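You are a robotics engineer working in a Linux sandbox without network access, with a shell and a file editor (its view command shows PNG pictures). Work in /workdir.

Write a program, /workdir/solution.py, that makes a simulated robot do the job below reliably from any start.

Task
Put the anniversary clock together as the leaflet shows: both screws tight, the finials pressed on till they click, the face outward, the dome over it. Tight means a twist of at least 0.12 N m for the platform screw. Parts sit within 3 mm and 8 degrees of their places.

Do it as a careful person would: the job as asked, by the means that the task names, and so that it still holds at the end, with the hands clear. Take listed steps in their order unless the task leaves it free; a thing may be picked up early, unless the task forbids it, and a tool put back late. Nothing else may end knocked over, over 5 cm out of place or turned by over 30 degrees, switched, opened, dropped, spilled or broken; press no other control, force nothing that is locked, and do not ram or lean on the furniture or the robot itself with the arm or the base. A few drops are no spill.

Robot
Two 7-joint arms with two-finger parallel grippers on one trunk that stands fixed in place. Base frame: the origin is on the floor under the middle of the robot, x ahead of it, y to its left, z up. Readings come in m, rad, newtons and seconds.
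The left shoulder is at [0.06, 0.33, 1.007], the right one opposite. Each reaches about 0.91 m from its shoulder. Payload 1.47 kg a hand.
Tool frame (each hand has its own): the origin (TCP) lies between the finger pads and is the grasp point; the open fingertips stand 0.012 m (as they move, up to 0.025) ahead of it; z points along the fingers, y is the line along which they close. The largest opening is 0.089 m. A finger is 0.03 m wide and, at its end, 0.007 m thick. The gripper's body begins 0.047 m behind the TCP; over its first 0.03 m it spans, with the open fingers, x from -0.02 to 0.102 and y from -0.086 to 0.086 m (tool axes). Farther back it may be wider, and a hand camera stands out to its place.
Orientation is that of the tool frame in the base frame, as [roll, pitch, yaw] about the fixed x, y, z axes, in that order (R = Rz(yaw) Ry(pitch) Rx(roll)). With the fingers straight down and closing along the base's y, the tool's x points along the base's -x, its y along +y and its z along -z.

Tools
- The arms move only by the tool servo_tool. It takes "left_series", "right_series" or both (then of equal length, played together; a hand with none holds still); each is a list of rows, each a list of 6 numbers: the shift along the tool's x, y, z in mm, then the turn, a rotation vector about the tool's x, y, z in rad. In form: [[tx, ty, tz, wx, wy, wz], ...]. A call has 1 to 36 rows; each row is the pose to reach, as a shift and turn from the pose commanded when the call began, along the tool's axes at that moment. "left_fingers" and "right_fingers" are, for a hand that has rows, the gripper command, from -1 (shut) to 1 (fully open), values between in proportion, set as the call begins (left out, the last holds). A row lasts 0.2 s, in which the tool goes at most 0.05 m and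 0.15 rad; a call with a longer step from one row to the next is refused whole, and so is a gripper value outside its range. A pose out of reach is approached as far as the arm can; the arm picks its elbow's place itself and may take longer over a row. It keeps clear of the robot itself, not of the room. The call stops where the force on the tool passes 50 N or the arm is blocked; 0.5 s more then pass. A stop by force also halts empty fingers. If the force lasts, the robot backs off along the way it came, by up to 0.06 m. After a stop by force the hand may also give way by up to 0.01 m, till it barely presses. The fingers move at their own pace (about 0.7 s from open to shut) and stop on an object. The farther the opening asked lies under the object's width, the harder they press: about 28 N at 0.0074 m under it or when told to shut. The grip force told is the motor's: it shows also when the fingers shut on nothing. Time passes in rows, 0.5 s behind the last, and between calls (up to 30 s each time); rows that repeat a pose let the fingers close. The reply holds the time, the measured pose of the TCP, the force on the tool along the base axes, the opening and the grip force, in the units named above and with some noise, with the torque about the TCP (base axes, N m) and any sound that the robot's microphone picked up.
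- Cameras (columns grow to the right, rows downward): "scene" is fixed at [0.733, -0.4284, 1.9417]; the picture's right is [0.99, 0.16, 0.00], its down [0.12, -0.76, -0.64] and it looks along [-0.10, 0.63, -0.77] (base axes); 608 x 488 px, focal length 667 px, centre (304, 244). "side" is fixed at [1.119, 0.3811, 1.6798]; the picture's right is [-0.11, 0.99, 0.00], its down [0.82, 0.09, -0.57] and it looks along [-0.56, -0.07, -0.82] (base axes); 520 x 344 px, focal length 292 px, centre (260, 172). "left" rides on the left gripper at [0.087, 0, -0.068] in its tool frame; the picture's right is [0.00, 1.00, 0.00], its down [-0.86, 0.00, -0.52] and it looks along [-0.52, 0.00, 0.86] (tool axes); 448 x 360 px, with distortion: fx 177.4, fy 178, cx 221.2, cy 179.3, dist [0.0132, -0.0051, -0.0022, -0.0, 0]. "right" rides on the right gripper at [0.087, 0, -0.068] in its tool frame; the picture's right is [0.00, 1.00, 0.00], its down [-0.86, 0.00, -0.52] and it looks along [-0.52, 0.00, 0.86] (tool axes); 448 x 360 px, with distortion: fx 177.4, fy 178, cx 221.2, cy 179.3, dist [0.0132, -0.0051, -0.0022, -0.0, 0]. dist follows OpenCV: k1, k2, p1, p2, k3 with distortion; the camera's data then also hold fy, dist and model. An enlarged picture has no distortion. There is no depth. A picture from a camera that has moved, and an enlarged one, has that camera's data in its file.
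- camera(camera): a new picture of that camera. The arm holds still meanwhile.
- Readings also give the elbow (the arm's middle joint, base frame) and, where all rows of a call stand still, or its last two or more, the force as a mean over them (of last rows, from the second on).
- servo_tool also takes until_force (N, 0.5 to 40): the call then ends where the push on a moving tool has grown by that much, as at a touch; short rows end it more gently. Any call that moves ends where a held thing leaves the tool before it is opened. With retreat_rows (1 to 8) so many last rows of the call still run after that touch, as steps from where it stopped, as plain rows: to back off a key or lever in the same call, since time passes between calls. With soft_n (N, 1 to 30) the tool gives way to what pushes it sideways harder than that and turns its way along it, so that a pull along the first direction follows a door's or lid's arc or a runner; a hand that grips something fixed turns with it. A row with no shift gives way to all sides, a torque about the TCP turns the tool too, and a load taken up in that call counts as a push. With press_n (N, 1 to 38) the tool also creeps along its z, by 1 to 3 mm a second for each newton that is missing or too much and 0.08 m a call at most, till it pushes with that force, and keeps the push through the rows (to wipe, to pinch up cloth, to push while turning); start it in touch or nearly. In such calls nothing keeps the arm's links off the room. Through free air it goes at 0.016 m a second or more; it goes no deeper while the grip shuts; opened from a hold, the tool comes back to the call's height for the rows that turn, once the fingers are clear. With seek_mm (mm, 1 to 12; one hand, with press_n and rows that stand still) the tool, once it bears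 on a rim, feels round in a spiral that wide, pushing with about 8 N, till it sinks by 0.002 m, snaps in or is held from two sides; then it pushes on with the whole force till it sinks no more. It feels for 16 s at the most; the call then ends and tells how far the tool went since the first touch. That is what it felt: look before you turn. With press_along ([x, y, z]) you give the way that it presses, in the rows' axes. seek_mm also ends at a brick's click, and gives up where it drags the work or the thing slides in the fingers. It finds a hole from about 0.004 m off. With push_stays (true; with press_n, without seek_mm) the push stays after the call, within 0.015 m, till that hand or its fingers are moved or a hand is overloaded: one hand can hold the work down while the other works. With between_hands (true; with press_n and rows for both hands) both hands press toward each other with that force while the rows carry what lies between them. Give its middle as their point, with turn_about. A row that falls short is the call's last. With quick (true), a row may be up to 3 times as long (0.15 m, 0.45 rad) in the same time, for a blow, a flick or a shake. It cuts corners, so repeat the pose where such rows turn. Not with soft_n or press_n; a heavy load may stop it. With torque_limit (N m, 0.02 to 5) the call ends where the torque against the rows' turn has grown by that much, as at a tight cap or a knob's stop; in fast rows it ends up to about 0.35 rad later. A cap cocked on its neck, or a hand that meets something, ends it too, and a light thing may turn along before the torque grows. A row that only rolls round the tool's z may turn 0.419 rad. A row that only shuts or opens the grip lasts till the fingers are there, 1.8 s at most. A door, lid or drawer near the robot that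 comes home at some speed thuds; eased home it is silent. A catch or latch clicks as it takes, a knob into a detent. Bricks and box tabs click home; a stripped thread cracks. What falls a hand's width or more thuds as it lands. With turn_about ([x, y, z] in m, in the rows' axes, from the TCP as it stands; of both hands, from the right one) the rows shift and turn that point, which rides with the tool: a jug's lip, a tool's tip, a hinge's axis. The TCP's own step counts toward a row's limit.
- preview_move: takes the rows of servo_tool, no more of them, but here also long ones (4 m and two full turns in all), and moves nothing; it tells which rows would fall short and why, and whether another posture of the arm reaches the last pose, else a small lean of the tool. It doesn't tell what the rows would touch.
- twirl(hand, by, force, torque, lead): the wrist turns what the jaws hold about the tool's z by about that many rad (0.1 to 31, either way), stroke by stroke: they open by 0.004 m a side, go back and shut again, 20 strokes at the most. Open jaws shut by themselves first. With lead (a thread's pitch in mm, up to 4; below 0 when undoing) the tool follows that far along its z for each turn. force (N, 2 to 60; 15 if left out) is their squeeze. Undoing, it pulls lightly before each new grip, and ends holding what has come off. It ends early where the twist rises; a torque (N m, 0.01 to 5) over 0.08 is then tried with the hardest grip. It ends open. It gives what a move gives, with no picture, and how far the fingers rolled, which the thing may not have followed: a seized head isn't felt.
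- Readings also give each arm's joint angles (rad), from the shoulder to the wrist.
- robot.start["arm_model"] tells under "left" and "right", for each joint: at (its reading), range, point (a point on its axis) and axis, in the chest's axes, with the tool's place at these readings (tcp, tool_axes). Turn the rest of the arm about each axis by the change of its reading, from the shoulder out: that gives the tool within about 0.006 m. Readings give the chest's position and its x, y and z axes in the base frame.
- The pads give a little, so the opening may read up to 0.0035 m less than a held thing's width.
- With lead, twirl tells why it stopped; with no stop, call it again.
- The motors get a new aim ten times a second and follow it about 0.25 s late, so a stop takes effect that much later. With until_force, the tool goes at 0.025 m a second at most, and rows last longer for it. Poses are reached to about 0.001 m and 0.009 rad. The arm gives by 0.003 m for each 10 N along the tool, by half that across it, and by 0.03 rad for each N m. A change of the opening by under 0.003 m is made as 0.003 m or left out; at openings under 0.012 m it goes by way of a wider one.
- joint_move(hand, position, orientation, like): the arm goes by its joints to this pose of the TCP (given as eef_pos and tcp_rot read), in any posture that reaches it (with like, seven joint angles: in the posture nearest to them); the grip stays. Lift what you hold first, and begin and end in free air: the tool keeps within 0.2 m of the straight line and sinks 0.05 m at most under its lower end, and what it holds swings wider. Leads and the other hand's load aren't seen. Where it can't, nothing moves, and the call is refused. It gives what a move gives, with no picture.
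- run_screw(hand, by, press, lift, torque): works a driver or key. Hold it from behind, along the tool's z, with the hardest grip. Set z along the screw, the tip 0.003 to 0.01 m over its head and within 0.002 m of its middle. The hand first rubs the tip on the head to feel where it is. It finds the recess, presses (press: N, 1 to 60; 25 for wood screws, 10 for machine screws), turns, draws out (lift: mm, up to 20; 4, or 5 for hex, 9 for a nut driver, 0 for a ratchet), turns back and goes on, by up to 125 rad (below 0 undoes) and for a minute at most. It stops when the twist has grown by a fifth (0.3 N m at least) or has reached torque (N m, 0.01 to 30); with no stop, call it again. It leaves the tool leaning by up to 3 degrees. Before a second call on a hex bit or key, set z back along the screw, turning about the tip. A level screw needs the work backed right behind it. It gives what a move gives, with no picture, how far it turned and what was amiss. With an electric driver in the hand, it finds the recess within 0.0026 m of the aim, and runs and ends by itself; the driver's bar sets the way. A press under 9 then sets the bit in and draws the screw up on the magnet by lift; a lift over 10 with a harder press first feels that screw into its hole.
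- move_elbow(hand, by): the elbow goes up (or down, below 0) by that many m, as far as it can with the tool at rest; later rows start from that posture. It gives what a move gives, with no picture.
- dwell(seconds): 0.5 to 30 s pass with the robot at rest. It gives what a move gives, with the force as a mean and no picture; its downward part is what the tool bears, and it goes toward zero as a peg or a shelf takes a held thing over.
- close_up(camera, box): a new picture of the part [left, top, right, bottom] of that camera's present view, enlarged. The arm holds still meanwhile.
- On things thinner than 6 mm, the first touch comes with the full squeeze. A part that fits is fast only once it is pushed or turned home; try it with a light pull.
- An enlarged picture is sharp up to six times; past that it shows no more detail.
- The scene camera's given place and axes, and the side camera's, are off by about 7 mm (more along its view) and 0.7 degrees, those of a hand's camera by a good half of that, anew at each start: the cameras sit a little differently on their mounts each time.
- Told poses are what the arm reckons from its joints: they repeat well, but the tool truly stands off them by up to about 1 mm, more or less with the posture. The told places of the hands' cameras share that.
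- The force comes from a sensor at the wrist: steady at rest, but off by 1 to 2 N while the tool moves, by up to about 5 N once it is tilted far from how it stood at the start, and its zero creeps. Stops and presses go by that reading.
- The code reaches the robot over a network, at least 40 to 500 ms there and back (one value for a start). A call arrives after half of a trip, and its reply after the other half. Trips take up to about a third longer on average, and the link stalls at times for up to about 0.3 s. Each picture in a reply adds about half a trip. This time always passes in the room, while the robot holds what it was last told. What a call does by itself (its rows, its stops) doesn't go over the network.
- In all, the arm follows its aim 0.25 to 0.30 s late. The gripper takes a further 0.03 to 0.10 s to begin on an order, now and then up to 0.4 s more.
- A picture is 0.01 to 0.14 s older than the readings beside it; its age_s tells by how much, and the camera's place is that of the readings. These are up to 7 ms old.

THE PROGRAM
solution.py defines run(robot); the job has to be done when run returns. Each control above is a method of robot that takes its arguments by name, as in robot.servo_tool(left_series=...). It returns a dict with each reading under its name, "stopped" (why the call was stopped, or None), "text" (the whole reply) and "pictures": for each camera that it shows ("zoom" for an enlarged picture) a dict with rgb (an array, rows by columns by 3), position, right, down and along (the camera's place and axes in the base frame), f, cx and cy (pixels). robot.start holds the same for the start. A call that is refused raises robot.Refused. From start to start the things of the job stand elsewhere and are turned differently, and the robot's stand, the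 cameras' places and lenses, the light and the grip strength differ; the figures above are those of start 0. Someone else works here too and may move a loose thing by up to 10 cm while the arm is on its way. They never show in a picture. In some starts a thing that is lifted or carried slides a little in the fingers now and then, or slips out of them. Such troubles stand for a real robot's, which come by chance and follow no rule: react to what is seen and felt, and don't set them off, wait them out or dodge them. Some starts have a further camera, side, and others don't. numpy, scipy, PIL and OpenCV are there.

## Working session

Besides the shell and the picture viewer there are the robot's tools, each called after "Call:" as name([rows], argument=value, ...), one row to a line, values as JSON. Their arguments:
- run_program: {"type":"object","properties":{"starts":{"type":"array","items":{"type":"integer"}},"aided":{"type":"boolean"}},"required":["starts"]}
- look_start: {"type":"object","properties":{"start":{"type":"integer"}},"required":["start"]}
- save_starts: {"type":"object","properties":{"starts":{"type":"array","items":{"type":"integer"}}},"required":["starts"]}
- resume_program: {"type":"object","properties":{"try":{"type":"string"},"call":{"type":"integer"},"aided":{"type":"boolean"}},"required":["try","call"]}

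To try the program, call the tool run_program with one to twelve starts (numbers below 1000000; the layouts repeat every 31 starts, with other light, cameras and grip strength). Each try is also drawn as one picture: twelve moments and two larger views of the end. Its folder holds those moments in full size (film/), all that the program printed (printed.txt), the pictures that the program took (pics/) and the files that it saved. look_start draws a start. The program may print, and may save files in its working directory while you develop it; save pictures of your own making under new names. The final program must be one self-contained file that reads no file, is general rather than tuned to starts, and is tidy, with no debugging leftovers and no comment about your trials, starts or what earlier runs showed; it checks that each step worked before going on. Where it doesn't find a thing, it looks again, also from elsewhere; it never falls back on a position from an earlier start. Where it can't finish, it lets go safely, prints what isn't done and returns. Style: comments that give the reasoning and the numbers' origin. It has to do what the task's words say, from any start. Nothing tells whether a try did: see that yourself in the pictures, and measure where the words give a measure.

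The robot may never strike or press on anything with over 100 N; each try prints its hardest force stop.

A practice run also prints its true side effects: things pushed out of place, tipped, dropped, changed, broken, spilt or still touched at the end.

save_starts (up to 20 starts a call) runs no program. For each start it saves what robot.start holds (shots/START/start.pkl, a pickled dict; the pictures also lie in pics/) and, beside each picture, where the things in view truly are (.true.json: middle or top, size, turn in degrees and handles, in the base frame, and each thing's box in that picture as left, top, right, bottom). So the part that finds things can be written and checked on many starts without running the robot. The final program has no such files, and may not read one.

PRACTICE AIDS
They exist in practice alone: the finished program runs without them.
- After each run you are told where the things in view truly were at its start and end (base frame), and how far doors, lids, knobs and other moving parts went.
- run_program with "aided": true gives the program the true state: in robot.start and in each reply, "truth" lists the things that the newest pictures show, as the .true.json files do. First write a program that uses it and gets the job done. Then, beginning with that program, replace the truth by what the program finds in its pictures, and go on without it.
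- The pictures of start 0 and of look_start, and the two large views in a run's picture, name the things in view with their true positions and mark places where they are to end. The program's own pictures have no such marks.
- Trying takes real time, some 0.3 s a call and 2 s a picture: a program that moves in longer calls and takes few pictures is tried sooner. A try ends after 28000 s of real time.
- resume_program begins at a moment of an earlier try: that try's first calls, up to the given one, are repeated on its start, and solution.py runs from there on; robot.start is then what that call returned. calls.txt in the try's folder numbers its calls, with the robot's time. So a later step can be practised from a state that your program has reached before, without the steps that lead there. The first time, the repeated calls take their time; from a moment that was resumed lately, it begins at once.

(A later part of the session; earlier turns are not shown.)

```bash
cd /workdir; sed -n 330,620p src/i_job.py
```

```text
            self.move(arm, tool(seat.entry + 0.012), step=5 * MM, until_force=5)
        # Holes and pins have about 0.6 mm of play; after two misses, places that far aside are tried all round.
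        for nudge in [nudge, nudge] + [0.7 * MM * level(k * np.pi / 3) for k in (0, 3, 1, 4, 2, 5)]:
            look()
            self.line_up(arm, tool(seat.entry + 0.003))
            self.feel_hold(arm)
            if (self.stand if name == "screw" else self.lower)(arm, seat, tool):
                break
            self.move(arm, raised(arm.aim, seat.entry + 0.012 - self.short_by(arm, tool)), step=0.008)
        else:
            self.move(arm, tool(seat.clear + 0.025), step=0.015)
            raise Trouble(f"the {name} does not go onto its place")
        self.let_go(arm)
        thing.pose, thing.host, seat.thing = self.goal(seat) @ spin, self.host(seat), thing
        seat.snug = name == "finial" and self.link.clicked
        if name != "screw":
            self.confirm(arm, seat)

    @staticmethod
    def short_by(arm, tool):
        return arm.pose[2, 3] - tool(0)[2, 3]

    def lower(self, arm, seat, tool):
        """Down onto the seat: gently, then firmly enough for a chamfer to guide the part, then feeling round.

        A part that is well on its pin or in its socket counts as put on: let go, it finds its own way down,
        while lifting it again would pull out what it is stuck on.
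        """
        well_on, touched, unloaded = max(seat.entry - 0.004, 1.5 * MM), False, arm.reading("force")[2]
        for force in (4, 9):
            poses = [arm.aim]
            for height, step in ((seat.entry - 0.004, 1.2 * MM), (0.002, 5 * MM), (-0.004 - 0.0003 * force, MM)):
                if height < self.short_by(arm, tool) - MM:
                    poses += between(poses[-1], tool(height), step)
            touched = bool(arm.play(poses[1:], until_force=force)) or touched
            self.note("lowered", touched, (arm.pose[:3, 3] - tool(0)[:3, 3]) * 1000, arm.reading("force"))
            # After a touch the arm gives way a little, so a seated part reads up to 1.5 mm high.
            if self.short_by(arm, tool) < min(well_on, 2.2 * MM):
                return touched
            if seat.kind.name == "platform":    # a firm push on one end would only tilt it between the pads
                return self.swirl(arm, seat, tool, unloaded)
        if self.short_by(arm, tool) > well_on:
            why = arm.play([arm.aim] * 2, press_n=8, seek_mm=2, press_along=[float(v) for v in -arm.pose[2, :3]])
            self.note("sought", why, (arm.pose[:3, 3] - tool(0)[:3, 3]) * 1000, arm.reading("force"))
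        return self.short_by(arm, tool) < well_on

    def swirl(self, arm, seat, tool, unloaded):
        """The platform has to meet both rods at once. Under a light push it is led round and turned to and fro."""
        seated = max(seat.entry / 2, self.short_by(arm, tool) - 0.85 * seat.entry)
        for radius in (0.6, 1.0, 1.4, 1.0):
            middle = raised(tool(0) @ arm.held[1], self.short_by(arm, tool))
            poses = [shift(*radius * MM * level(way)) @ middle @ turn(z=0.014 * radius * np.sin(2.5 * way)) @ inv(arm.held[1])
                     for way in np.linspace(0, 4 * np.pi, 24)]
            arm.play(poses, press_n=max(unloaded + 3, 1), press_along=[float(v) for v in -arm.pose[2, :3]])
            self.note("swirled", radius, (arm.pose[:3, 3] - tool(0)[:3, 3]) * 1000, arm.reading("force"), unloaded)
            if self.short_by(arm, tool) < seated:
                return True
        return False

    def press_home(self, seat):
        """Press on the finial's point with the end of a finger, harder and harder, till it clicks."""
        point = np.array([0, 0, FINIAL.high[2]])
        grips = [Grip(shift(*point) @ turn(y=np.pi + lean) @ shift(0, s * FINGER_END, -fingertip(0)), point, 0, 8 * abs(lean))
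                 for lean in (0, 0.1, -0.1, 0.2, -0.2) for s in SIDES]
        plan = cheapest(best_plan(None, Stances(arm, self.room(arm, [seat.thing]), grips, self.goal(seat) @ ROUND, 0.012, 0))
                        for arm in self.arms)
        if not plan.arm:
            raise Trouble("no hand reaches the finial")
        arm, spin = plan.arm, inv(self.goal(seat)) @ plan.put

        def tool(height):
            return raised(self.goal(seat) @ spin @ plan.grip.pose, height)

        self.travel(arm, tool(0.02), tool(0.012), opening=0)
        self.measure_host(arm, seat)
        self.move(arm, tool(0.012), tool(0.008), step=0.004)
        self.link.sounds = ""
        arm.go(tool(-0.003), step=MM, until_force=2)
        self.note("touched", plan.cost, (arm.pose[:3, 3] - tool(0)[:3, 3]) * 1000, arm.reading("force"), arm.opening)
        # Under load the arm gives sideways too, which would cock the finial on its pin; so each step steers back.
        end, pushed = apply(inv(plan.grip.pose), point), np.zeros(3)
        first = apply(arm.pose, end)
        for k in range(1, 30):
            drift = apply(arm.pose, end) - first
            if self.link.clicked or arm.reading("force")[2] > 43 or norm(drift) > 4 * MM:
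                break
            step = np.r_[pushed[:2] / (k + 1) - drift[:2], -0.7 * MM]
            arm.nudge(step)
            pushed += step
            self.note("pressed", pushed * 1000, (apply(arm.pose, end) - first) * 1000, arm.reading("force"))
        arm.nudge(0.002 * UP - pushed)
        self.move(arm, raised(arm.aim, 0.025), step=0.008)
        seat.snug = self.link.clicked
        self.confirm(arm, seat)

    def confirm(self, arm, seat):
        """See that the part has come to sit in its place; if not, it counts as loose again."""
        thing, views = seat.thing, []
        for prior in (belief([0.001, 0.001, 0.001, 0.02, 0.02, 0.03]), FREE, FREE):
            views.append(self.look(arm, thing.middle, thing.solid.radius, views) if views
                         else self.snap(arm, thing.middle, thing.solid.radius + 0.008))
            pose, share = self.refit(thing, views, prior, 2 * MM)
            off, tilt = norm(apply(pose, thing.solid.middle) - thing.middle), angle(pose[:3, 2], thing.pose[:3, 2])
            self.note("confirm", thing, pose, views[-1:], share, to_row(inv(thing.pose) @ pose) * 1000)
            if thing.solid is DOME:    # its height hardly shows from above, but was felt
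                off = norm((pose - thing.pose)[:2, 3])
            if share > 0.4 and off < 2.2 * MM and (tilt < 0.06 or thing.solid is WEIGHT) and (
                    thing.solid is not PLATFORM or all(self.sight_mark(arm, screw) is not None for screw in self.screws)):
                return
        thing.pose, thing.host, seat.thing = pose, None, None
        if share < 0.4:
            raise Trouble(f"the {seat.kind.name} has not stayed in its place")

    # ------------------------------------------------------------ the screws

    def stand(self, arm, seat, tool):
        """Stand the screw in the mouth of its rod; it goes in by a millimetre or so, and must then be turned."""
        touched = arm.go(tool(-0.001), step=0.8 * MM, until_force=3)
        self.note("stood", bool(touched), (arm.pose[:3, 3] - tool(0)[:3, 3]) * 1000, arm.reading("force"))
        return touched and self.short_by(arm, tool) < SHANK * MM + 1.2 * MM

    def run_down(self, seat):
        """Turn the screw with the fingertips till its flange meets the platform."""
        top, along = apply(self.goal(seat), [0, 0, SHANK * MM]), self.goal(seat)[:3, 0]
        arm, T = min(((arm, frame(top, -UP, s * along)) for arm in self.arms for s in SIDES),
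                     key=lambda pair: pair[0].strain(raised(pair[1], 0.04), 1) + norm(pair[0].pose[:3, 3] - top))

        def tool(height, opening):
            return raised(T, height + fingertip(opening))

        # The head's straight flank is only 2 mm high, so the tips first feel for the platform beside it.
        self.travel(arm, tool(0.03, 0.018), tool(0.012, 0.018), opening=0.018)
        self.move(arm, tool(0.004, 0.018), step=0.004)
        why = arm.go(tool(-0.003, 0.018), step=0.8 * MM, until_force=2)
        floor = (arm.pose[:3, 3] - tool(0, arm.opening)[:3, 3])[2]
        self.note("platform at", bool(why), floor * 1000, arm.opening, arm.reading("force"))
        self.move(arm, tool(floor + 0.01, 0.009), tool(floor + 0.0034, 0.009), step=0.004)
        arm.grip(0)
        self.note("head", arm.opening, (arm.pose[:3, 3] - tool(floor, arm.opening)[:3, 3]) * 1000, arm.reading("force"))
        if abs(arm.opening - 0.009) > 1.5 * MM:
            seat.thing.host = seat.thing = None
            raise Trouble("the screw does not stand in its hole")
        for _ in range(7):
            why = arm.use("twirl", hand=arm.name, by=2 * np.pi, lead=0.8, force=20, torque=0.05)
            self.note("twirled", why, arm.opening, (arm.pose[:3, 3] - tool(floor, 0.009)[:3, 3]) * 1000, arm.twist(arm.pose))
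            if why:
                break
        arm.grip(0.018)
        self.move(arm, raised(arm.aim, 0.01), raised(arm.aim, 0.04), step=0.015)
        seat.snug = bool(why)

    def tighten(self):
        plan = self.take(self.loose(KINDS["screwdriver"]), lambda arms, things: self.driver_plan(arms, things[0]))
        arm, loose = self.hand_over(plan.arm) if plan.passes_to else plan.arm, [seat for seat in self.screws if not seat.tight]
        for seat, start in zip(loose, arm.plan.poses[-len(loose):]):
            self.drive(arm, seat, start)
        self.put_back(arm)

    def stowed(self):
        home = self.world.boards[1].pose @ self.cradle
        return any(norm(driver.middle - apply(home, driver.solid.middle)) < 0.015
                   and angle(driver.pose[:3, 2], home[:3, 2]) < 0.25 for driver in self.loose(KINDS["screwdriver"]))

    def stow(self):
        plan = self.take(self.loose(KINDS["screwdriver"]), lambda arms, things: self.stowing_plan(arms, things[0]))
        self.set_down(plan.arm, plan.put)

    @staticmethod
    def load_on_tip(arm):
        """Force and torque at the driver's tip in the tool's axes, in which the sensor's bias stays the same."""
        force, torque = (arm.reading(key) @ arm.pose[:3, :3] for key in ("force", "ft_torque"))
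        return np.r_[force, torque - np.cross(arm.held[1][:3, 3], force)]

    def feel_length(self, arm, seat, tool):
        """One camera doesn't tell how far the tip stands out; a touch on the platform beside the screw does."""
        beside = shift(*0.35 * (self.base.pose - self.goal(seat))[:2, 3]) @ tool((SHANK * MM - SCREW.high[2]))
        self.move(arm, raised(beside, 0.016), raised(beside, 0.007), step=0.008)
        unloaded = arm.reading("force")[2]
        if not arm.go(raised(beside, -0.007), step=MM, until_force=2):
            raise Trouble("the driver's tip does not meet the platform")
        arm.play([arm.aim] * 6, press_n=max(unloaded + 3, 1), press_along=[float(v) for v in -arm.pose[2, :3]])
        longer = (arm.pose - beside)[2, 3]
        self.note("length", longer * 1000, arm.reading("force"), unloaded)
        arm.held = arm.held[0], arm.held[1] @ shift(z=-longer)
        self.move(arm, raised(arm.aim, 0.016), step=0.006)

    def drive(self, arm, seat, start):
        spin = inv(raised(self.goal(seat), 0.006)) @ start

        def tool(height):
            return raised(self.goal(seat) @ spin @ inv(arm.held[1]), SCREW.high[2] + height)

        self.travel(arm, tool(0.03), tool(0.012))
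        self.sight_blade(arm)
        self.measure_host(arm, seat)
        self.feel_length(arm, seat, tool)
        for _ in range(5):
            for _ in range(2):
                self.move(arm, tool(0.012))
                self.sight_blade(arm)
            self.aim_at(arm, [seat])
            self.line_up(arm, tool(0.003))
            self.link.call("dwell", seconds=1)
            zero = self.load_on_tip(arm)
            arm.go(tool(-0.006), step=MM, until_force=3)
            seat.tight = self.stroke(arm, apply(self.goal(seat), [0, 0, SCREW.high[2]]), zero)
            self.move(arm, raised(arm.aim, 0.006), raised(arm.aim, 0.016), step=0.004)
            if seat.tight:
                return
        raise Trouble("the screw does not get tight")

    def stroke(self, arm, head, zero):
        """Press the tip on the head and turn. Within a quarter turn its wings drop in; then the twist must rise."""
        tip, axis = arm.held[1][:3, 3], arm.held[1][:3, 2]
        unloaded = (arm.pose[:3, :3] @ zero[:3])[2]
        for press, step in [(3, 0), (6, 0), (9, 0)] + [(9, 0.13)] * 14:
            off = apply(arm.pose, tip) - head
            if norm(off[:2]) > 3.5 * MM or off[2] < -6 * MM:
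                return False
            # Under load the arm gives sideways, which would swing the driver between the pads; so each step steers back.
            row = np.r_[-0.8 * (off * [1, 1, 0]) @ arm.pose[:3, :3] / MM, -step * axis]
            arm.use("servo_tool", **{f"{arm.name}_series": [(row * k / 3).tolist() for k in (1, 2, 3)]},
                    press_n=max(unloaded + press, 1), press_along=(-axis).tolist(), turn_about=tip.tolist(), push_stays=True)
            self.note("stroke", (apply(arm.pose, tip) - head) * 1000, self.load_on_tip(arm)[:3] - zero[:3], (self.load_on_tip(arm) - zero)[3:] @ axis)
            # Well over the 0.12 N m asked for; at 0.3 N m the whole clock would begin to turn.
            if (self.load_on_tip(arm) - zero)[3:] @ axis > 0.21:
                return True
        return False


class Job(Fitter):
    TRIES = 9    # for each step; a part may need three carries even when nothing goes wrong

    def undone(self):
        """What is still to do, in the leaflet's order: (words, action)."""
        for name, like in itertools.groupby(self.seats, lambda seat: seat.kind.name):
            like = list(like)
            free = [seat for seat in like if not seat.thing]
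            for number, seat in enumerate(like, 1):
                if seat.thing and not seat.snug and name == "screw":
                    yield f"run down screw {number}", functools.partial(self.run_down, seat)
                if seat.thing and not seat.snug and name == "finial":
                    yield f"press finial {number} home", functools.partial(self.press_home, seat)
            if free:
                yield f"fit the {name} ({len(free)} to go)", functools.partial(self.bring, free)
            if name == "screw" and not all(screw.tight for screw in self.screws):
                yield "tighten the screws", self.tighten
        if self.cradle is not None and not self.stowed():
            yield "put the screwdriver back", self.stow

    def work(self):
        """After any trouble the hands are freed and the table is surveyed anew; if it goes on, from other sides."""
        tries, troubles, surveyed = collections.Counter(), 0, False
        for words, action in iter(lambda: next(self.undone(), None), None):
            tries[words] += 1
            if tries[words] > self.TRIES:
                return
            self.note("step", words)
            try:
                if not self.world:
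                    self.glance()
                if not surveyed:
                    self.survey(afresh=troubles > 1)
                    surveyed = True
                action()
                troubles = 0
            except Trouble as trouble:
                print(f"While trying to {words}: {trouble}.")
                troubles, surveyed = troubles + 1, False
                if self.world:
                    self.free_hands()

    def finish(self):
        if self.world:
            self.free_hands()
            for arm in self.arms:
                with contextlib.suppress(Trouble):
                    self.park(arm)
        left = [words for words, _ in self.undone()]
        print("Not done: " + "; ".join(left) + "." if left else "The clock is put together.")


def run(robot):
    job = Job(robot)
    try:
        job.work()
    finally:
        job.finish()
```

```bash
cd /workdir; cat src/e_arm.py; cat dev/dbg.py
```

```text
# ---------------------------------------------------------------- the arms

UPPER_ARM, FOREARM = 0.298, 0.351
ARM_SPAN = 0.636    # shoulder to wrist with the elbow nearly straight (0.649 at the very most)
STRAIGHT_ELBOW = 0.58   # the fourth joint's angle 3 mm short of that
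WRIST_LIMIT = 2.85  # the last joint stops a little short of half a turn to each side
WRIST_BACK = -0.85  # bent farther back than this, joint_move may take another posture, with the elbow swung out low
ELBOW_ASIDE = 0.9   # the third joint's angle up to which the elbow stays well above the table
STICK = 0.3 * MM    # scatter of the tool round its commanded place, as the joints stick


class Trouble(Exception):
    """A step did not work; the caller looks again and tries anew."""


def cross(a, b):
    return np.stack([a[..., 1] * b[..., 2] - a[..., 2] * b[..., 1], a[..., 2] * b[..., 0] - a[..., 0] * b[..., 2],
                     a[..., 0] * b[..., 1] - a[..., 1] * b[..., 0]], -1)


def lengths(v):
    return np.sqrt((v * v).sum(-1))


def between(A, B, step):
    """Poses along the straight way from A to B, at most that far and 0.13 rad apart."""
    row = to_row(inv(A) @ B)
    n = int(max(norm(row[:3]) / step, norm(row[3:]) / 0.13)) + 1
    return [A @ from_row(row * k / n) for k in range(1, n + 1)]


class Arm:
    def __init__(self, link, name):
        self.link, self.name, self.eye = link, name, Eye()
        self.shoulder = np.array(link.reply["chest position"]) + [0.06, 0.33 if name == "left" else -0.33, 0]
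        self.held = None    # (thing, its pose in the tool frame)
        self.plan = None    # by which it was taken
        self.gripped = None     # its pose when it was taken or had last slid; each look starts from there anew
        self.width = 0.0    # as read when it was taken
        self.rest = None    # where it waits while the other one works
        self.rear = 0.035   # how far the elbow may go behind the shoulder
        self.aim, self.doubt = self.pose, STICK ** 2
        self.model = {key: np.array(value, float) for key, value in link.robot.start["arm_model"][name].items()}
        self.chest = shift(*link.reply["chest position"])

    def reading(self, key):
        return np.array(self.link.reply[f"{self.name}_{key}"], float)

    @property
    def pose(self):
        T = shift(*self.reading("eef_pos"))
        T[:3, :3] = Rotation.from_euler("xyz", self.reading("tcp_rot")).as_matrix()
        return T

    @property
    def opening(self):
        return float(np.clip(self.reading("gripper_width"), 0, FULL_OPENING))

    # The wrist's last two axes cross 247 mm behind the TCP, and the forearm ends 76 mm aside from there.
    def wrist(self, T):
        z = T[..., :3, 2]
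        hub = T[..., :3, 3] - 0.247 * z
        aside = hub - self.shoulder
        aside = aside - z * (aside * z).sum(-1, keepdims=True)
        return hub - 0.076 * aside / np.maximum(lengths(aside), 1e-6)[..., None]

    def neutral_x(self, position, z):
        """Where the tool's x points with the last joint at zero: away from the shoulder, swung along with z."""
        out = (position - 0.247 * z - self.shoulder) * [1, 1, 0]
        out = out / lengths(out)[..., None]
        return out - (z - UP) * ((out * z).sum(-1) / np.maximum(1 - z[..., 2], 1e-6))[..., None]

    def twist(self, T):
        z, x = T[..., :3, 2], T[..., :3, 0]
        u = self.neutral_x(T[..., :3, 3], z)
        return np.arctan2((cross(u, x) * z).sum(-1), (u * x).sum(-1))

    def strain(self, T, slack=0):
        """How awkward each pose is for this arm; infinite where it can't be taken.

        Plans keep off the limits; slack (up to 1) gives that margin back, for poses that came out a little off.
        """
        wrist, twist = self.wrist(T), np.abs(self.twist(T))
        span, out = lengths(wrist - self.shoulder), lengths((wrist - self.shoulder)[..., :2])
        inward = -(T[..., :2, 2] * (wrist - self.shoulder)[..., :2]).sum(-1) / out
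        # The room behind the robot is out of sight and may be tight, so the elbow stays over the robot's own stand.
        bend = np.arccos(np.clip((UPPER_ARM ** 2 + span ** 2 - FOREARM ** 2) / (2 * UPPER_ARM * span), -1, 1))
        back = -UPPER_ARM * np.cos(np.arctan2((wrist - self.shoulder)[..., 2], out) + bend)
        possible = ((span < ARM_SPAN + 0.008 * slack) & (out > 0.19 - 0.02 * slack) & (twist < WRIST_LIMIT + 0.1 * slack)
                    & (inward < 0.8 + 0.1 * slack) & (T[..., 2, 2] < 0.1 + 0.1 * slack) & (back < self.rear + 0.03 * slack))
        return np.where(possible, np.maximum(span - 0.6, 0) * 12 + 0.08 * twist + np.maximum(twist - 2.3, 0)
                        + np.maximum(0.26 - out, 0) * 10 + np.maximum(inward, 0), np.inf)

    def posed(self, position, z, twist):
        position, z = np.asarray(position, float), unit(z)
        return frame(position, z, self.neutral_x(position, z)) @ turn(z=twist)

    def chain(self, joints):
        """The tool's pose at these joint angles, and a point and the direction of each joint's axis."""
        T, points, axes = self.chest, [], []
        for point, axis, angle_from_model in zip(self.model["point"], self.model["axis"], joints - self.model["at"]):
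            points.append(apply(T, point))
            axes.append(T[:3, :3] @ axis)
            T = T @ shift(*point) @ turn(*unit(axis) * angle_from_model) @ shift(*-point)
        x, _, z = self.model["tool_axes"]
        return T @ frame(self.model["tcp"], z, x), np.array(points), np.array(axes)

    def solve(self, T, joints, pulls=(0, 0, 0)):
        """The least change of the joints that gives a pose, which is how rows are followed; None if it is out of reach.

        Each pull is a step that also draws the elbow up, the forearm's roll to zero and all joints off their limits.
        """
        low, high = self.model["range"].T
        low = np.where(np.arange(7) == 3, STRAIGHT_ELBOW, low)
        margin = np.minimum(np.minimum(joints - low, high - joints) - 0.02, 0.1 if any(pulls) else 0.03)
        for pull in pulls:
            tool, points, axes = self.chain(joints)
            error = np.r_[T[:3, 3] - tool[:3, 3], 0.3 * to_row(T @ inv(tool))[3:]]
            J = np.vstack([cross(axes, tool[:3, 3] - points).T, 0.3 * axes.T])
            wish = 3 * (np.clip(joints, low + 0.3, high - 0.3) - joints) - joints * [0, 0, 0.3, 0, 0.5, 0, 0]
            wish[:3] += 9 * cross(axes[:3], points[3] - points[:3])[:, 2]
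            wish *= pull
            step = wish + J.T @ np.linalg.solve(J @ J.T + 1e-4 * np.eye(6), error - J @ wish)
            joints = joints + step / max(norm(step) / 0.4, 1)
        return joints if norm(error) < 3 * MM and (np.minimum(joints - low, high - joints) > margin).all() else None

    def posture(self, T):
        """The handiest joint angles for a pose, or None."""
        out = self.wrist(T) - self.shoulder
        lean = np.arctan2(T[:3, 2] @ unit(out * [1, 1, 0]), -T[2, 2])
        mirror = self.model["axis"][0, 2]
        guess = np.array([mirror * azimuth(out), 0.5, 0, 1.8, 0, 0.8 - lean, mirror * self.twist(T)])
        joints = self.solve(T, guess, [0.55] * 26 + [0.2] * 2 + [0] * 3)
        return None if joints is None or joints[5] < WRIST_BACK or abs(joints[2]) > ELBOW_ASIDE else joints

    def swing_to(self, joints):
        T = self.chain(joints)[0]
        with warnings.catch_warnings():    # at a pitch of 90 degrees any of the equal sets of angles will do
            warnings.simplefilter("ignore")
            angles = Rotation.from_matrix(T[:3, :3]).as_euler("xyz").tolist()
        why = self.use("joint_move", hand=self.name, position=T[:3, 3].tolist(), orientation=angles, like=joints.tolist())
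        if why:
            raise Trouble(f"the {self.name} arm stopped: {why}")

    def play(self, poses, opening=None, **options):
        """Go through the poses. Returns why the arm stopped short, or None.

        Rows count from the commanded pose, which isn't told. The tool scatters round it, so it is carried
        on from call to call and drawn toward each reading: the more, the longer the way that led there.
        """
        poses = list(poses)
        if opening is not None:
            options[f"{self.name}_fingers"] = float(np.clip(2 * opening / FULL_OPENING - 1, -1, 1))
        while poses:
            here, doubt, rows = inv(self.aim), self.doubt, []
            while poses and len(rows) < 36:
                row = to_row(here @ poses[0])
                rows.append([float(v) for v in row * [1000, 1000, 1000, 1, 1, 1]])
                last = poses.pop(0)
            why = self.use("servo_tool", **{f"{self.name}_series": rows}, **options)
            if why:
                return why
            off = to_row(inv(last) @ self.pose)
            if "press_n" not in options and norm(off[:3]) < 3 * MM:
                doubt += (0.003 * norm((here @ last)[:3, 3])) ** 2 + 1e-8
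                trust = doubt / (doubt + STICK ** 2)
                self.aim, self.doubt = last @ from_row(off * np.repeat([trust, 0.35], 3)), (1 - trust) * doubt
        return None

    def use(self, tool, **arguments):
        why = self.link.call(tool, **arguments)
        self.aim, self.doubt = self.pose, STICK ** 2
        if self.held and "left the tool" in (why or ""):
            thing, self.held = self.held[0], None
            raise Trouble(f"the {thing.kind.name} slipped out of the {self.name} hand")
        return why

    def go(self, *stations, opening=None, step=0.04, **options):
        poses = [self.aim]
        for T in stations:
            poses += between(poses[-1], T, step)
        return self.play(poses[1:] + poses[-1:], opening, **options)

    def nudge(self, way):
        """Shift the commanded pose, however far a push holds the tool off it."""
        row = [float(v) for v in way @ self.pose[:3, :3] / MM] + [0, 0, 0]
        self.use("servo_tool", **{f"{self.name}_series": [row, row]})

    def grip(self, opening):
        self.play([self.aim], opening)


class Link:
    """The robot, and the newest readings that it gave."""

    def __init__(self, robot):
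        self.robot, self.reply, self.sounds = robot, robot.start, ""

    def call(self, tool, **arguments):
        """Run a tool that moves; returns why it ended early, or None."""
        try:
            self.reply = getattr(self.robot, tool)(**arguments)
        except self.robot.Refused as refusal:
            raise Trouble(f"{tool} was refused: {refusal}")
        self.sounds += str(self.reply.get("heard", ""))
        return self.reply["stopped"] or next((key for key in self.reply if "out of reach" in key), None)

    @property
    def clicked(self):
        return "snap" in self.sounds or "click" in self.sounds


import pickle, time, traceback
np.set_printoptions(suppress=True, linewidth=200, precision=2)
NAMES={'clock base':'base','pendulum':'pendulum','pendulum weight':'weight','pillar':'pillar','platform':'platform','clock movement':'movement','clock face':'face','clear dome':'dome','platform screw':'screw','finial':'finial','stubby screwdriver':'screwdriver'}
def overlay(view,items,others=()):
    im=view.rgb[:,:,::-1].copy()
    for solid,T in items:
        pl,n,wi,wo=outline(view,solid,T,others,4)
        for p,w in zip(view.project(apply(T,pl)),wi):
            cv2.circle(im,(int(round(p[0]*16)),int(round(p[1]*16))),8,(255,0,255) if w==BRASS else (0,0,255),-1,cv2.LINE_AA,4)
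    return im
LOG=open('log.txt','a') if not globals().get('OFFLINE') else None
def log(*a):
    if LOG: print(*a,file=LOG,flush=True)
    elif globals().get('VERBOSE',1): print(*a)
QL=[]
class Counted:
    def __init__(s,r): s.r=r; s.n=globals().get('CALL0',0); s.start=r.start; s.Refused=r.Refused; s.truth=r.start.get('truth'); s.last=r.start
    def __getattr__(s,k):
        f=getattr(s.r,k)
        def g(**a):
            s.n+=1; out=f(**a)
            if out.get('truth'): s.truth=out['truth']
            if k=='joint_move':
                h=a['hand']; d=np.array(out[h+'_joint angles'])-a['like']; log('   #%d jm'%s.n,h,'dt %.1f'%(out['t']-s.last['t']),'dq %.2f'%np.abs(np.array(a['like'])-s.last[h+'_joint angles']).max(),'dp %.2f'%norm(np.array(a['position'])-s.last[h+'_eef_pos']),'miss %.2f %.1f'%(norm(d),1000*norm(np.array(a['position'])-out[h+'_eef_pos'])),np.array(a['like']).round(1),out['stopped'] or '',out.get('heard') or '')
            elif k not in('close_up','servo_tool','camera','dwell'): log('   #%d'%s.n,k,a,'->',{q:v for q,v in out.items() if not q.startswith(('left','right','chest','text','pictures','truth'))})
            elif out.get('heard') or (out.get('stopped') and 'until_force' not in a): log('   #%d'%s.n,k,'heard',out.get('heard'),'stopped',out.get('stopped'))
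            if any('out of reach' in q for q in out) or 'blocked' in str(out.get('stopped')):
                h=a.get('hand') or ('left' if 'left_series' in a else 'right')
                log('   #%d SHORT'%s.n,h,'pos',out[h+'_eef_pos'],'rot',out[h+'_tcp_rot'],'q',out[h+'_joint angles'],'elbow',out[h+'_elbow'],'rows',len(a.get(h+'_series',[])),np.round(a.get(h+'_series',[[0]])[-1],2),'from',s.last[h+'_eef_pos'],s.last[h+'_tcp_rot'],s.last[h+'_joint angles'])
            if k in('servo_tool','joint_move','twirl','move_elbow'):
                h=a.get('hand') or ('left' if 'left_series' in a else 'right')
                QL.append((s.n,h,k,a.get(h+'_series'),*[[r[h+'_'+x] for x in('eef_pos','tcp_rot','joint angles','elbow')] for r in(s.last,out)]))
                if len(QL)%20==0: pickle.dump(QL,open('q.pkl','wb'))
            if 'left_eef_pos' in out: s.last=out
            return out
        return g
class Noting:
    def dump(self,f,v,**k): pickle.dump(dict(rgb=v.rgb,f=v.f,c=v.centre,told=v.told,off=v.eye.offset,red=v.eye.table_red,arm=[x.name for x in self.arms if x.eye is v.eye][0],w=[x.opening for x in self.arms if x.eye is v.eye][0],world=self.state(),**k),open(f+'.pkl','wb'))
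    def note(self,tag,*a):
        if tag=='survey':
            for k,v in enumerate(a[0]):
                cv2.imwrite('n%04d_pan%d.jpg'%(self.robot.n,k),overlay(v,[t.placed for t in self.world.things]))
                if globals().get('KEEP'): self.dump('n%04d_pan%d'%(self.robot.n,k),v)
            a=['table %.4f'%self.world.table]+['\n      %s %s t%.0f'%(p.kind.name,(p.middle*1000).round(0),np.degrees(angle(p.pose[:3,2],UP))) for p in self.world.parts if not p.host]
        if tag=='step' and self.base and LOG: self.save(''.join(c for c in a[0].replace('fit the','').replace('to go','') if c.isalnum()))
        if len(a)>=3 and isinstance(a[0],Thing):
            th,T,views=a[:3]; nm=th.kind.name if th.kind else 'bit'
            others=self.world.near(th.middle,th.solid.radius+.06,[th]+[x.held[0] for x in self.arms if x.held]) if th.kind else ()
            for k,v in enumerate(views):
                f='n%04d_%s_%s%d'%(self.robot.n,tag.replace(' ',''),nm,k)
                cv2.imwrite(f+'.jpg',overlay(v,[(th.solid,T)],others))
                if globals().get('KEEP'): self.dump(f,v,T=T,T0=th.pose,name=nm,held=[(x.held[0].kind.name,x.held[1]) for x in self.arms if x.held])
            a=(nm,(apply(T,th.solid.middle)*1000).round(1),'tilt %.1f'%np.degrees(angle(T[:3,2],UP)))+a[3:]
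        log('#%d t=%.0f'%(self.robot.n,self.link.reply['t']),tag,*[round(float(x),4) if isinstance(x,float) else x for x in a])
    def free_hands(self):
        import sys
        if sys.exc_info()[1]: log('TROUBLE',sys.exc_info()[1],[f.name for f in traceback.extract_tb(sys.exc_info()[2])]); self.ntroubles=getattr(self,'ntroubles',0)+1
        super().free_hands()
        if getattr(self,'ntroubles',0)>=globals().get('MAXT',99): self.TRIES=0
    def state(self):
        P=self.world.parts; W=self.world
        return dict(n=self.robot.n,table=W.table,top=W.top,boards=[b.pose for b in W.boards],scenery=[b.pose for b in W.scenery],parts=[(p.kind.name,p.pose,P.index(p.host) if p.host else None) for p in P],
          seats=[(P.index(s.thing) if s.thing else None,s.snug,s.tight) for s in self.seats],cradle=self.cradle,eyes=[(a.eye.offset,a.eye.table_red) for a in self.arms],
          lens={h:{k:self.lens[h][k] for k in('f','cx','cy')} for h in HANDS},arm_model=self.robot.start['arm_model'],reply={k:v for k,v in self.link.reply.items() if k not in('pictures','text','truth','arm_model')})
    def save(self,name): pickle.dump(self.state(),open('s%04d_%s.pkl'%(self.robot.n,name),'wb'))
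    def restore(self,s):
        W=self.world=World(s['table']); W.top=s['top']; W.boards=[Thing(b,T) for b,T in zip((LEFT_BOARD,RIGHT_BOARD),s['boards'])]; W.scenery=[Thing(LEAFLET,T) for T in s['scenery']]
        P=W.parts=[part(n,T) for n,T,h in s['parts']]
        for p,(n,T,h) in zip(P,s['parts']): p.host=None if h is None else P[h]
        for q,(i,a,b) in zip(self.seats,s['seats']): q.thing=None if i is None else P[i]; q.snug,q.tight=a,b
        self.base=next(p for p in P if p.kind.name=='base'); self.cradle=s['cradle']; self.vantages={k:[] for k in range(3)}
        for a,(o,g) in zip(self.arms,s['eyes']): a.eye.offset,a.eye.table_red=o,g
        self.restored=True; self.settle_in()
    def survey(self,afresh=False):
        if getattr(self,'restored',False): self.restored=False
        else: super().survey(afresh)
class Dev(Noting,Job): pass
def begin(cls,robot):
    r=Counted(robot); s=min(map(pickle.loads,STATE),key=lambda s:sum(norm(np.array(s['reply'][h+'_eef_pos'])-robot.start[h+'_eef_pos']) for h in HANDS)) if 'STATE' in globals() else None
    if s: r.n=globals().get("CALL0",s["n"]); r.start=dict(r.start); r.start['arm_model']=s['arm_model']; r.start['pictures']={h:dict(s['lens'][h],rgb=np.zeros((360,448,3),np.uint8)) for h in HANDS}
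    j=cls(r); j.seats=[q for q in j.seats if q.kind.name not in globals().get('SKIP',())]
    if s: j.restore(s)
    return j
def run(robot):
    t0=time.time(); j=begin(Dev,robot)
    try: j.work()
    except Exception: print(traceback.format_exc()[-200:]); log(traceback.format_exc())
    try: j.finish()
    except Exception: log(traceback.format_exc())
    pickle.dump(QL,open('q.pkl','wb')); print('calls',j.robot.n,'t %.0f real %.0f'%(j.link.reply['t'],time.time()-t0))
```

```bash
cd /workdir; grep -n "^def \|^[A-Z_, ]* = " src/a_geom.py src/b_solid.py src/d_vision.py | cut -c1-150; sed -n '/^def fingertip/,$p' src/c_models.py; sed -n 258,272p src/h_hands.py; tail -3 runs/054_start6/printed.txt; cat dev/off.py
```

```text
src/a_geom.py:13:MM = 1e-3
src/a_geom.py:14:UP = np.array([0.0, 0.0, 1.0])
src/a_geom.py:15:HANDS = ("left", "right")
src/a_geom.py:20:def unit(v):
src/a_geom.py:25:def norm(v):
src/a_geom.py:29:def shift(x=0.0, y=0.0, z=0.0):
src/a_geom.py:30:    T = np.eye(4)
src/a_geom.py:35:def turn(x=0.0, y=0.0, z=0.0):
src/a_geom.py:37:    T = np.eye(4)
src/a_geom.py:42:def raised(T, height):
src/a_geom.py:46:def inv(T):
src/a_geom.py:53:def apply(T, points):
src/a_geom.py:57:def to_row(T):
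src/a_geom.py:62:def from_row(row):
src/a_geom.py:66:def frame(origin, z, x):
src/a_geom.py:71:    T = np.eye(4)
src/a_geom.py:76:def angle(a, b):
src/a_geom.py:80:def swing(a, b, share=1.0):
src/a_geom.py:88:def level(azimuth):
src/a_geom.py:92:def azimuth(v):
src/a_geom.py:96:def upright(T):
src/b_solid.py:3:BRASS, STEEL, HOLE, BLACK, BLUE, WOOD, HEAD, DIAL, OTHER, NOTHING = range(10)
src/b_solid.py:36:def turned(profile, stuff=BRASS, at=(0, 0), sides=24):
src/b_solid.py:42:def block(x, y, z, stuff=BRASS, yaw=0.0):
src/b_solid.py:48:def pin(at, foot, top, radius=1.8):
src/b_solid.py:52:def mouth(at, z, radius):
src/b_solid.py:57:def thinned(points, spacing):
src/b_solid.py:62:def skin(piece, spacing):
src/d_vision.py:47:def first_hits(view, pixels, placed):
src/d_vision.py:60:def outline(view, solid, T, others, spacing):
src/d_vision.py:90:def edge_strength(change, within, without):
src/d_vision.py:101:def changes_across(image, uv, normals, steps):
src/d_vision.py:112:def best_peak(strength, steps, merit):
src/d_vision.py:122:def find_edges(view, uv, normals, within, without, reach):
src/d_vision.py:137:def edge_equations(view, T, border, reach):
src/d_vision.py:141:    P = apply(to_camera, places)
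src/d_vision.py:150:def pixels_per_metre(view, point):
src/d_vision.py:154:def belief(doubt, axes=np.eye(4)):
src/d_vision.py:157:    A = np.block([[R, R @ np.cross(np.eye(3), p).T], [np.zeros((3, 3)), R]]) / np.asarray(doubt)[:, None]
src/d_vision.py:161:FREE = belief([0.005, 0.005, 0.005, 0.3, 0.3, 0.3])
src/d_vision.py:162:FLAT = belief([0.005, 0.005, 0.005, 1e-3, 1e-3, 0.3])
src/d_vision.py:165:def weighed_edges(view, T, solid, border, reach, progress):
src/d_vision.py:179:def fit(solid, T, views, prior=FREE, others=(), reach=3 * MM, rounds=4, spacing=5):
src/d_vision.py:197:            T = T @ from_row(np.linalg.solve(H, g))
src/d_vision.py:202:def dial_shows(view, T, others):
src/d_vision.py:221:def calibrate(sightings, reach, rounds=6):
def fingertip(opening):
    """How far the tips stand ahead of the TCP: 12 mm when open, and they swing on links of 55 mm."""
    return 0.012 + np.sqrt(0.055 ** 2 - (opening / 2 - 0.009) ** 2) - 0.042


def finger_plate(half, y, z, corner):
    arc = np.linspace(0, np.pi / 2, 4)
    rim = [(half - corner + corner * np.cos(a), z[1] - corner + corner * np.sin(a)) for a in arc] + [(half, z[0])]
    return Piece([(s * x, side, height) for s in SIDES for x, height in rim for side in y], BLACK)


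@functools.lru_cache(maxsize=64)
def _fingers(tenths):
    h, tip = tenths / 20, fingertip(tenths * 1e-4) / MM
    return Solid([piece for s in SIDES for piece in (
        finger_plate(14.7, (s * h, s * (h + 2.1)), (tip - 38, tip - 1.4), 3),
        finger_plate(FINGER_HALF, (s * (h + 2.1), s * (h + 7)), (tip - 38, tip), 4),
        finger_plate(7.8, (s * (h + 7), s * (h + 13.9)), (tip - 50, tip - 8.7), 5),
        block(14, (s * (h + 1), s * (h + 22)), (tip - 62, tip - 32), OTHER))] + [block(32, 54, (-100, -47), OTHER)])


def fingers(opening):
    """The fingers as they show in a picture (pad, plate, boss and joint), and the body behind them."""
    return _fingers(round(opening * 1e4))


def hand_boxes(opening, gap=None):
    """Low and high corners of boxes round the hand's +y half; the fingers come first.

    With gap, the fingers' boxes cover all openings from that one up.
    """
    h, tip = opening / 2 / MM, fingertip(opening if gap is None else gap) / MM
    inner = h if gap is None else gap / 2 / MM
    return np.array([
        [(-FINGER_HALF, inner, tip - 41), (FINGER_HALF, h + 7, tip)],
        [(-8, inner, tip - 41), (8, h + 14, tip - 8.7)],
        [(-15, inner, tip - 70), (15, h + 20, tip - 39)],
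        [(-14, h + 20, tip - 75), (14, h + 36, tip - 50)],
        [(-9, h + 36, -100), (9, h + 53, tip - 60)],
        [(-28, -54, -100), (34, 54, -47)],          # body
        [(-42, -54, -290), (42, 54, -100)],         # body and wrist
        [(-59, -19, -125), (-28, 19, -80)],         # connector
        [(66, -26, -78), (105, 26, -55)],           # camera
        [(66, -26, -102), (118, 26, -72)],
        [(34, -14, -130), (90, 14, -85)]]) * MM     # its bracket


# What one hand has to leave to the other; the robot stops by itself before their bodies meet.
HAND = Solid([block(16, 60, (-47, 25)), block((-75, 135), 105, (-150, -40)), block(75, 75, (-320, -150))], spacing=15 * MM)


def box_gaps(points, T, boxes, rounded=0):
    """The least distance of the points from each box and its mirror image in y; the boxes' frame has the pose T.

    The first so many boxes have a finger's round corners.
    """
    own = np.float32(T[:3, :3].T) @ np.float32(points.T) - np.float32(T[:3, 3] @ T[:3, :3])[:, None]
    own[1] = np.abs(own[1])
    low, high = np.float32(boxes.transpose(1, 2, 0)[..., None])
    own = own[:, ((own > low.min(1) - 0.025) & (own < high.max(1) + 0.025)).all(0)]
    over = np.maximum(low - own[:, None], own[:, None] - high)
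    if rounded:
        r = FINGER_CORNER * MM
        x, z = over[0, :rounded] + r, over[2, :rounded] + r
        over[0, :rounded] = np.hypot(np.maximum(x, 0), np.maximum(z, 0)) + np.minimum(np.maximum(x, z), 0) - r
        over[2, :rounded] = -1
    return (np.sqrt((np.maximum(over, 0) ** 2).sum(0)) + np.minimum(over.max(0), 0)).min(1, initial=0.025)


def hand_corners(boxes):
    """The points of the hand that could touch a flat top first."""
    (_, inner, _), (half, outer, tip) = boxes[0]
    r = FINGER_CORNER * MM
    tips = [(s * (half - r + r * np.cos(a)), y, tip - r + r * np.sin(a))
            for s in SIDES for y in (inner, outer) for a in np.linspace(0, np.pi / 2, 5)]
    points = np.vstack([tips] + [list(itertools.product(*box.T)) for box in boxes[1:]])
    return np.vstack([points, points * [1, -1, 1]])


        view = self.snap(arm, apply(arm.pose @ before, BLADE.middle), 0.02)
        prior, held = belief([1e-4, 1e-4, 1e-4, 0.02, 0.04, 0.02], pads), view.tool @ before
        guesses = [held @ pads @ turn(x, y) @ inv(pads) for x in (-0.015, 0.015) for y in np.arange(-0.12, 0.13, 0.03)]
        pose, share = max((fit(BLADE, T, [view], prior, [(HANDLE, T)], 2 * MM, spacing=3) for T in guesses),
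                          key=lambda fitted: fitted[1] - 10 * norm((fitted[0] - held)[:3, 3]))
        self.note("blade", Thing(BLADE, pose), pose, [view], share, (pose - held)[:3, 3] * 1000)
        if share < 0.42:
            raise Trouble("the driver's blade is not where it should be")
        arm.held = driver, inv(view.tool) @ pose

    def let_go(self, arm):
        (thing, pose), arm.held = arm.held, None
        thing.pose = arm.pose @ pose
        arm.grip(max(arm.plan.grip.width, arm.opening) + LET_GO_BY)
        self.move(arm, backed(arm.aim, 0.01), backed(arm.aim, 0.04), step=0.015)
While trying to fit the finial (2 to go): the finial slipped out of the right hand.
The clock is put together.
calls 1433 t 2263 real 3512
OFFLINE=1
exec(open('/workdir/dev/tools.py').read()); load(); exec(open('/workdir/dev/dbg.py').read().replace('def overlay','def overlay2').replace('overlay(v','overlay2(v'))
class FakeRobot:
    """goes wherever it is told; no contacts"""
    Refused=RuntimeError
    def __init__(s,start=1,reply=None):
        s.start=pk('/workdir/shots/%d/start.pkl'%start); s.start.update(reply or {}); s.n=0; s.r={k:v for k,v in s.start.items() if k!='pictures'}; s.r['stopped']=None; s.rows=0
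    def pose(s,h):
        T=shift(*s.r[h+'_eef_pos']); T[:3,:3]=Rotation.from_euler('xyz',s.r[h+'_tcp_rot']).as_matrix(); return T
    def servo_tool(s,**a):
        s.n+=1; s.r=dict(s.r)
        for h in HANDS:
            if h+'_series' in a:
                rows=np.array(a[h+'_series']); assert 1<=len(rows)<=36; s.rows+=len(rows); P=[np.eye(4)]+[from_row(r*[MM,MM,MM,1,1,1]) for r in rows]
                for A,B in zip(P,P[1:]): d=to_row(inv(A)@B); assert norm(d[:3])<.05 and norm(d[3:])<.15,d
                T=s.pose(h)@P[-1]; s.r[h+'_eef_pos']=T[:3,3]; s.r[h+'_tcp_rot']=Rotation.from_matrix(T[:3,:3]).as_euler('xyz')
                arm=s.arms[HANDS.index(h)]; q=np.array(s.r[h+'_joint angles']); T0=T@inv(P[-1])
                for X in P[1:]:
                    q=arm.solve(T0@X,q); assert q is not None,'row out of reach'
                s.r[h+'_joint angles']=q; s.r[h+'_elbow']=arm.chain(q)[1][3]
                if h+'_fingers' in a: s.r[h+'_gripper_width']=.0445*(1+a[h+'_fingers'])
        return s.r
    def joint_move(s,hand,position,orientation,like):
        s.n+=1; s.r=dict(s.r); s.r.update({hand+'_eef_pos':position,hand+'_tcp_rot':orientation,hand+'_joint angles':like,hand+'_elbow':s.arms[HANDS.index(hand)].chain(np.array(like))[1][3]}); return s.r
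def offline(f=None,start=1,cls=None):
    s=None
    if f: s=pk(glob.glob(f)[0]) if isinstance(f,str) else f; s=s.get('world',s)
    j=(cls or Dev)(FakeRobot(start,s and s['reply']))
    j.robot.arms=j.arms
    if s: j.restore(s); j.restored=False
    return j
def saved_view(j,f):
    d=pk(f); v=loadview(f,j.arms[HANDS.index(d['arm'])].eye); v.hidden_by=[(fingers(d['w']),v.tool)]; return v
```

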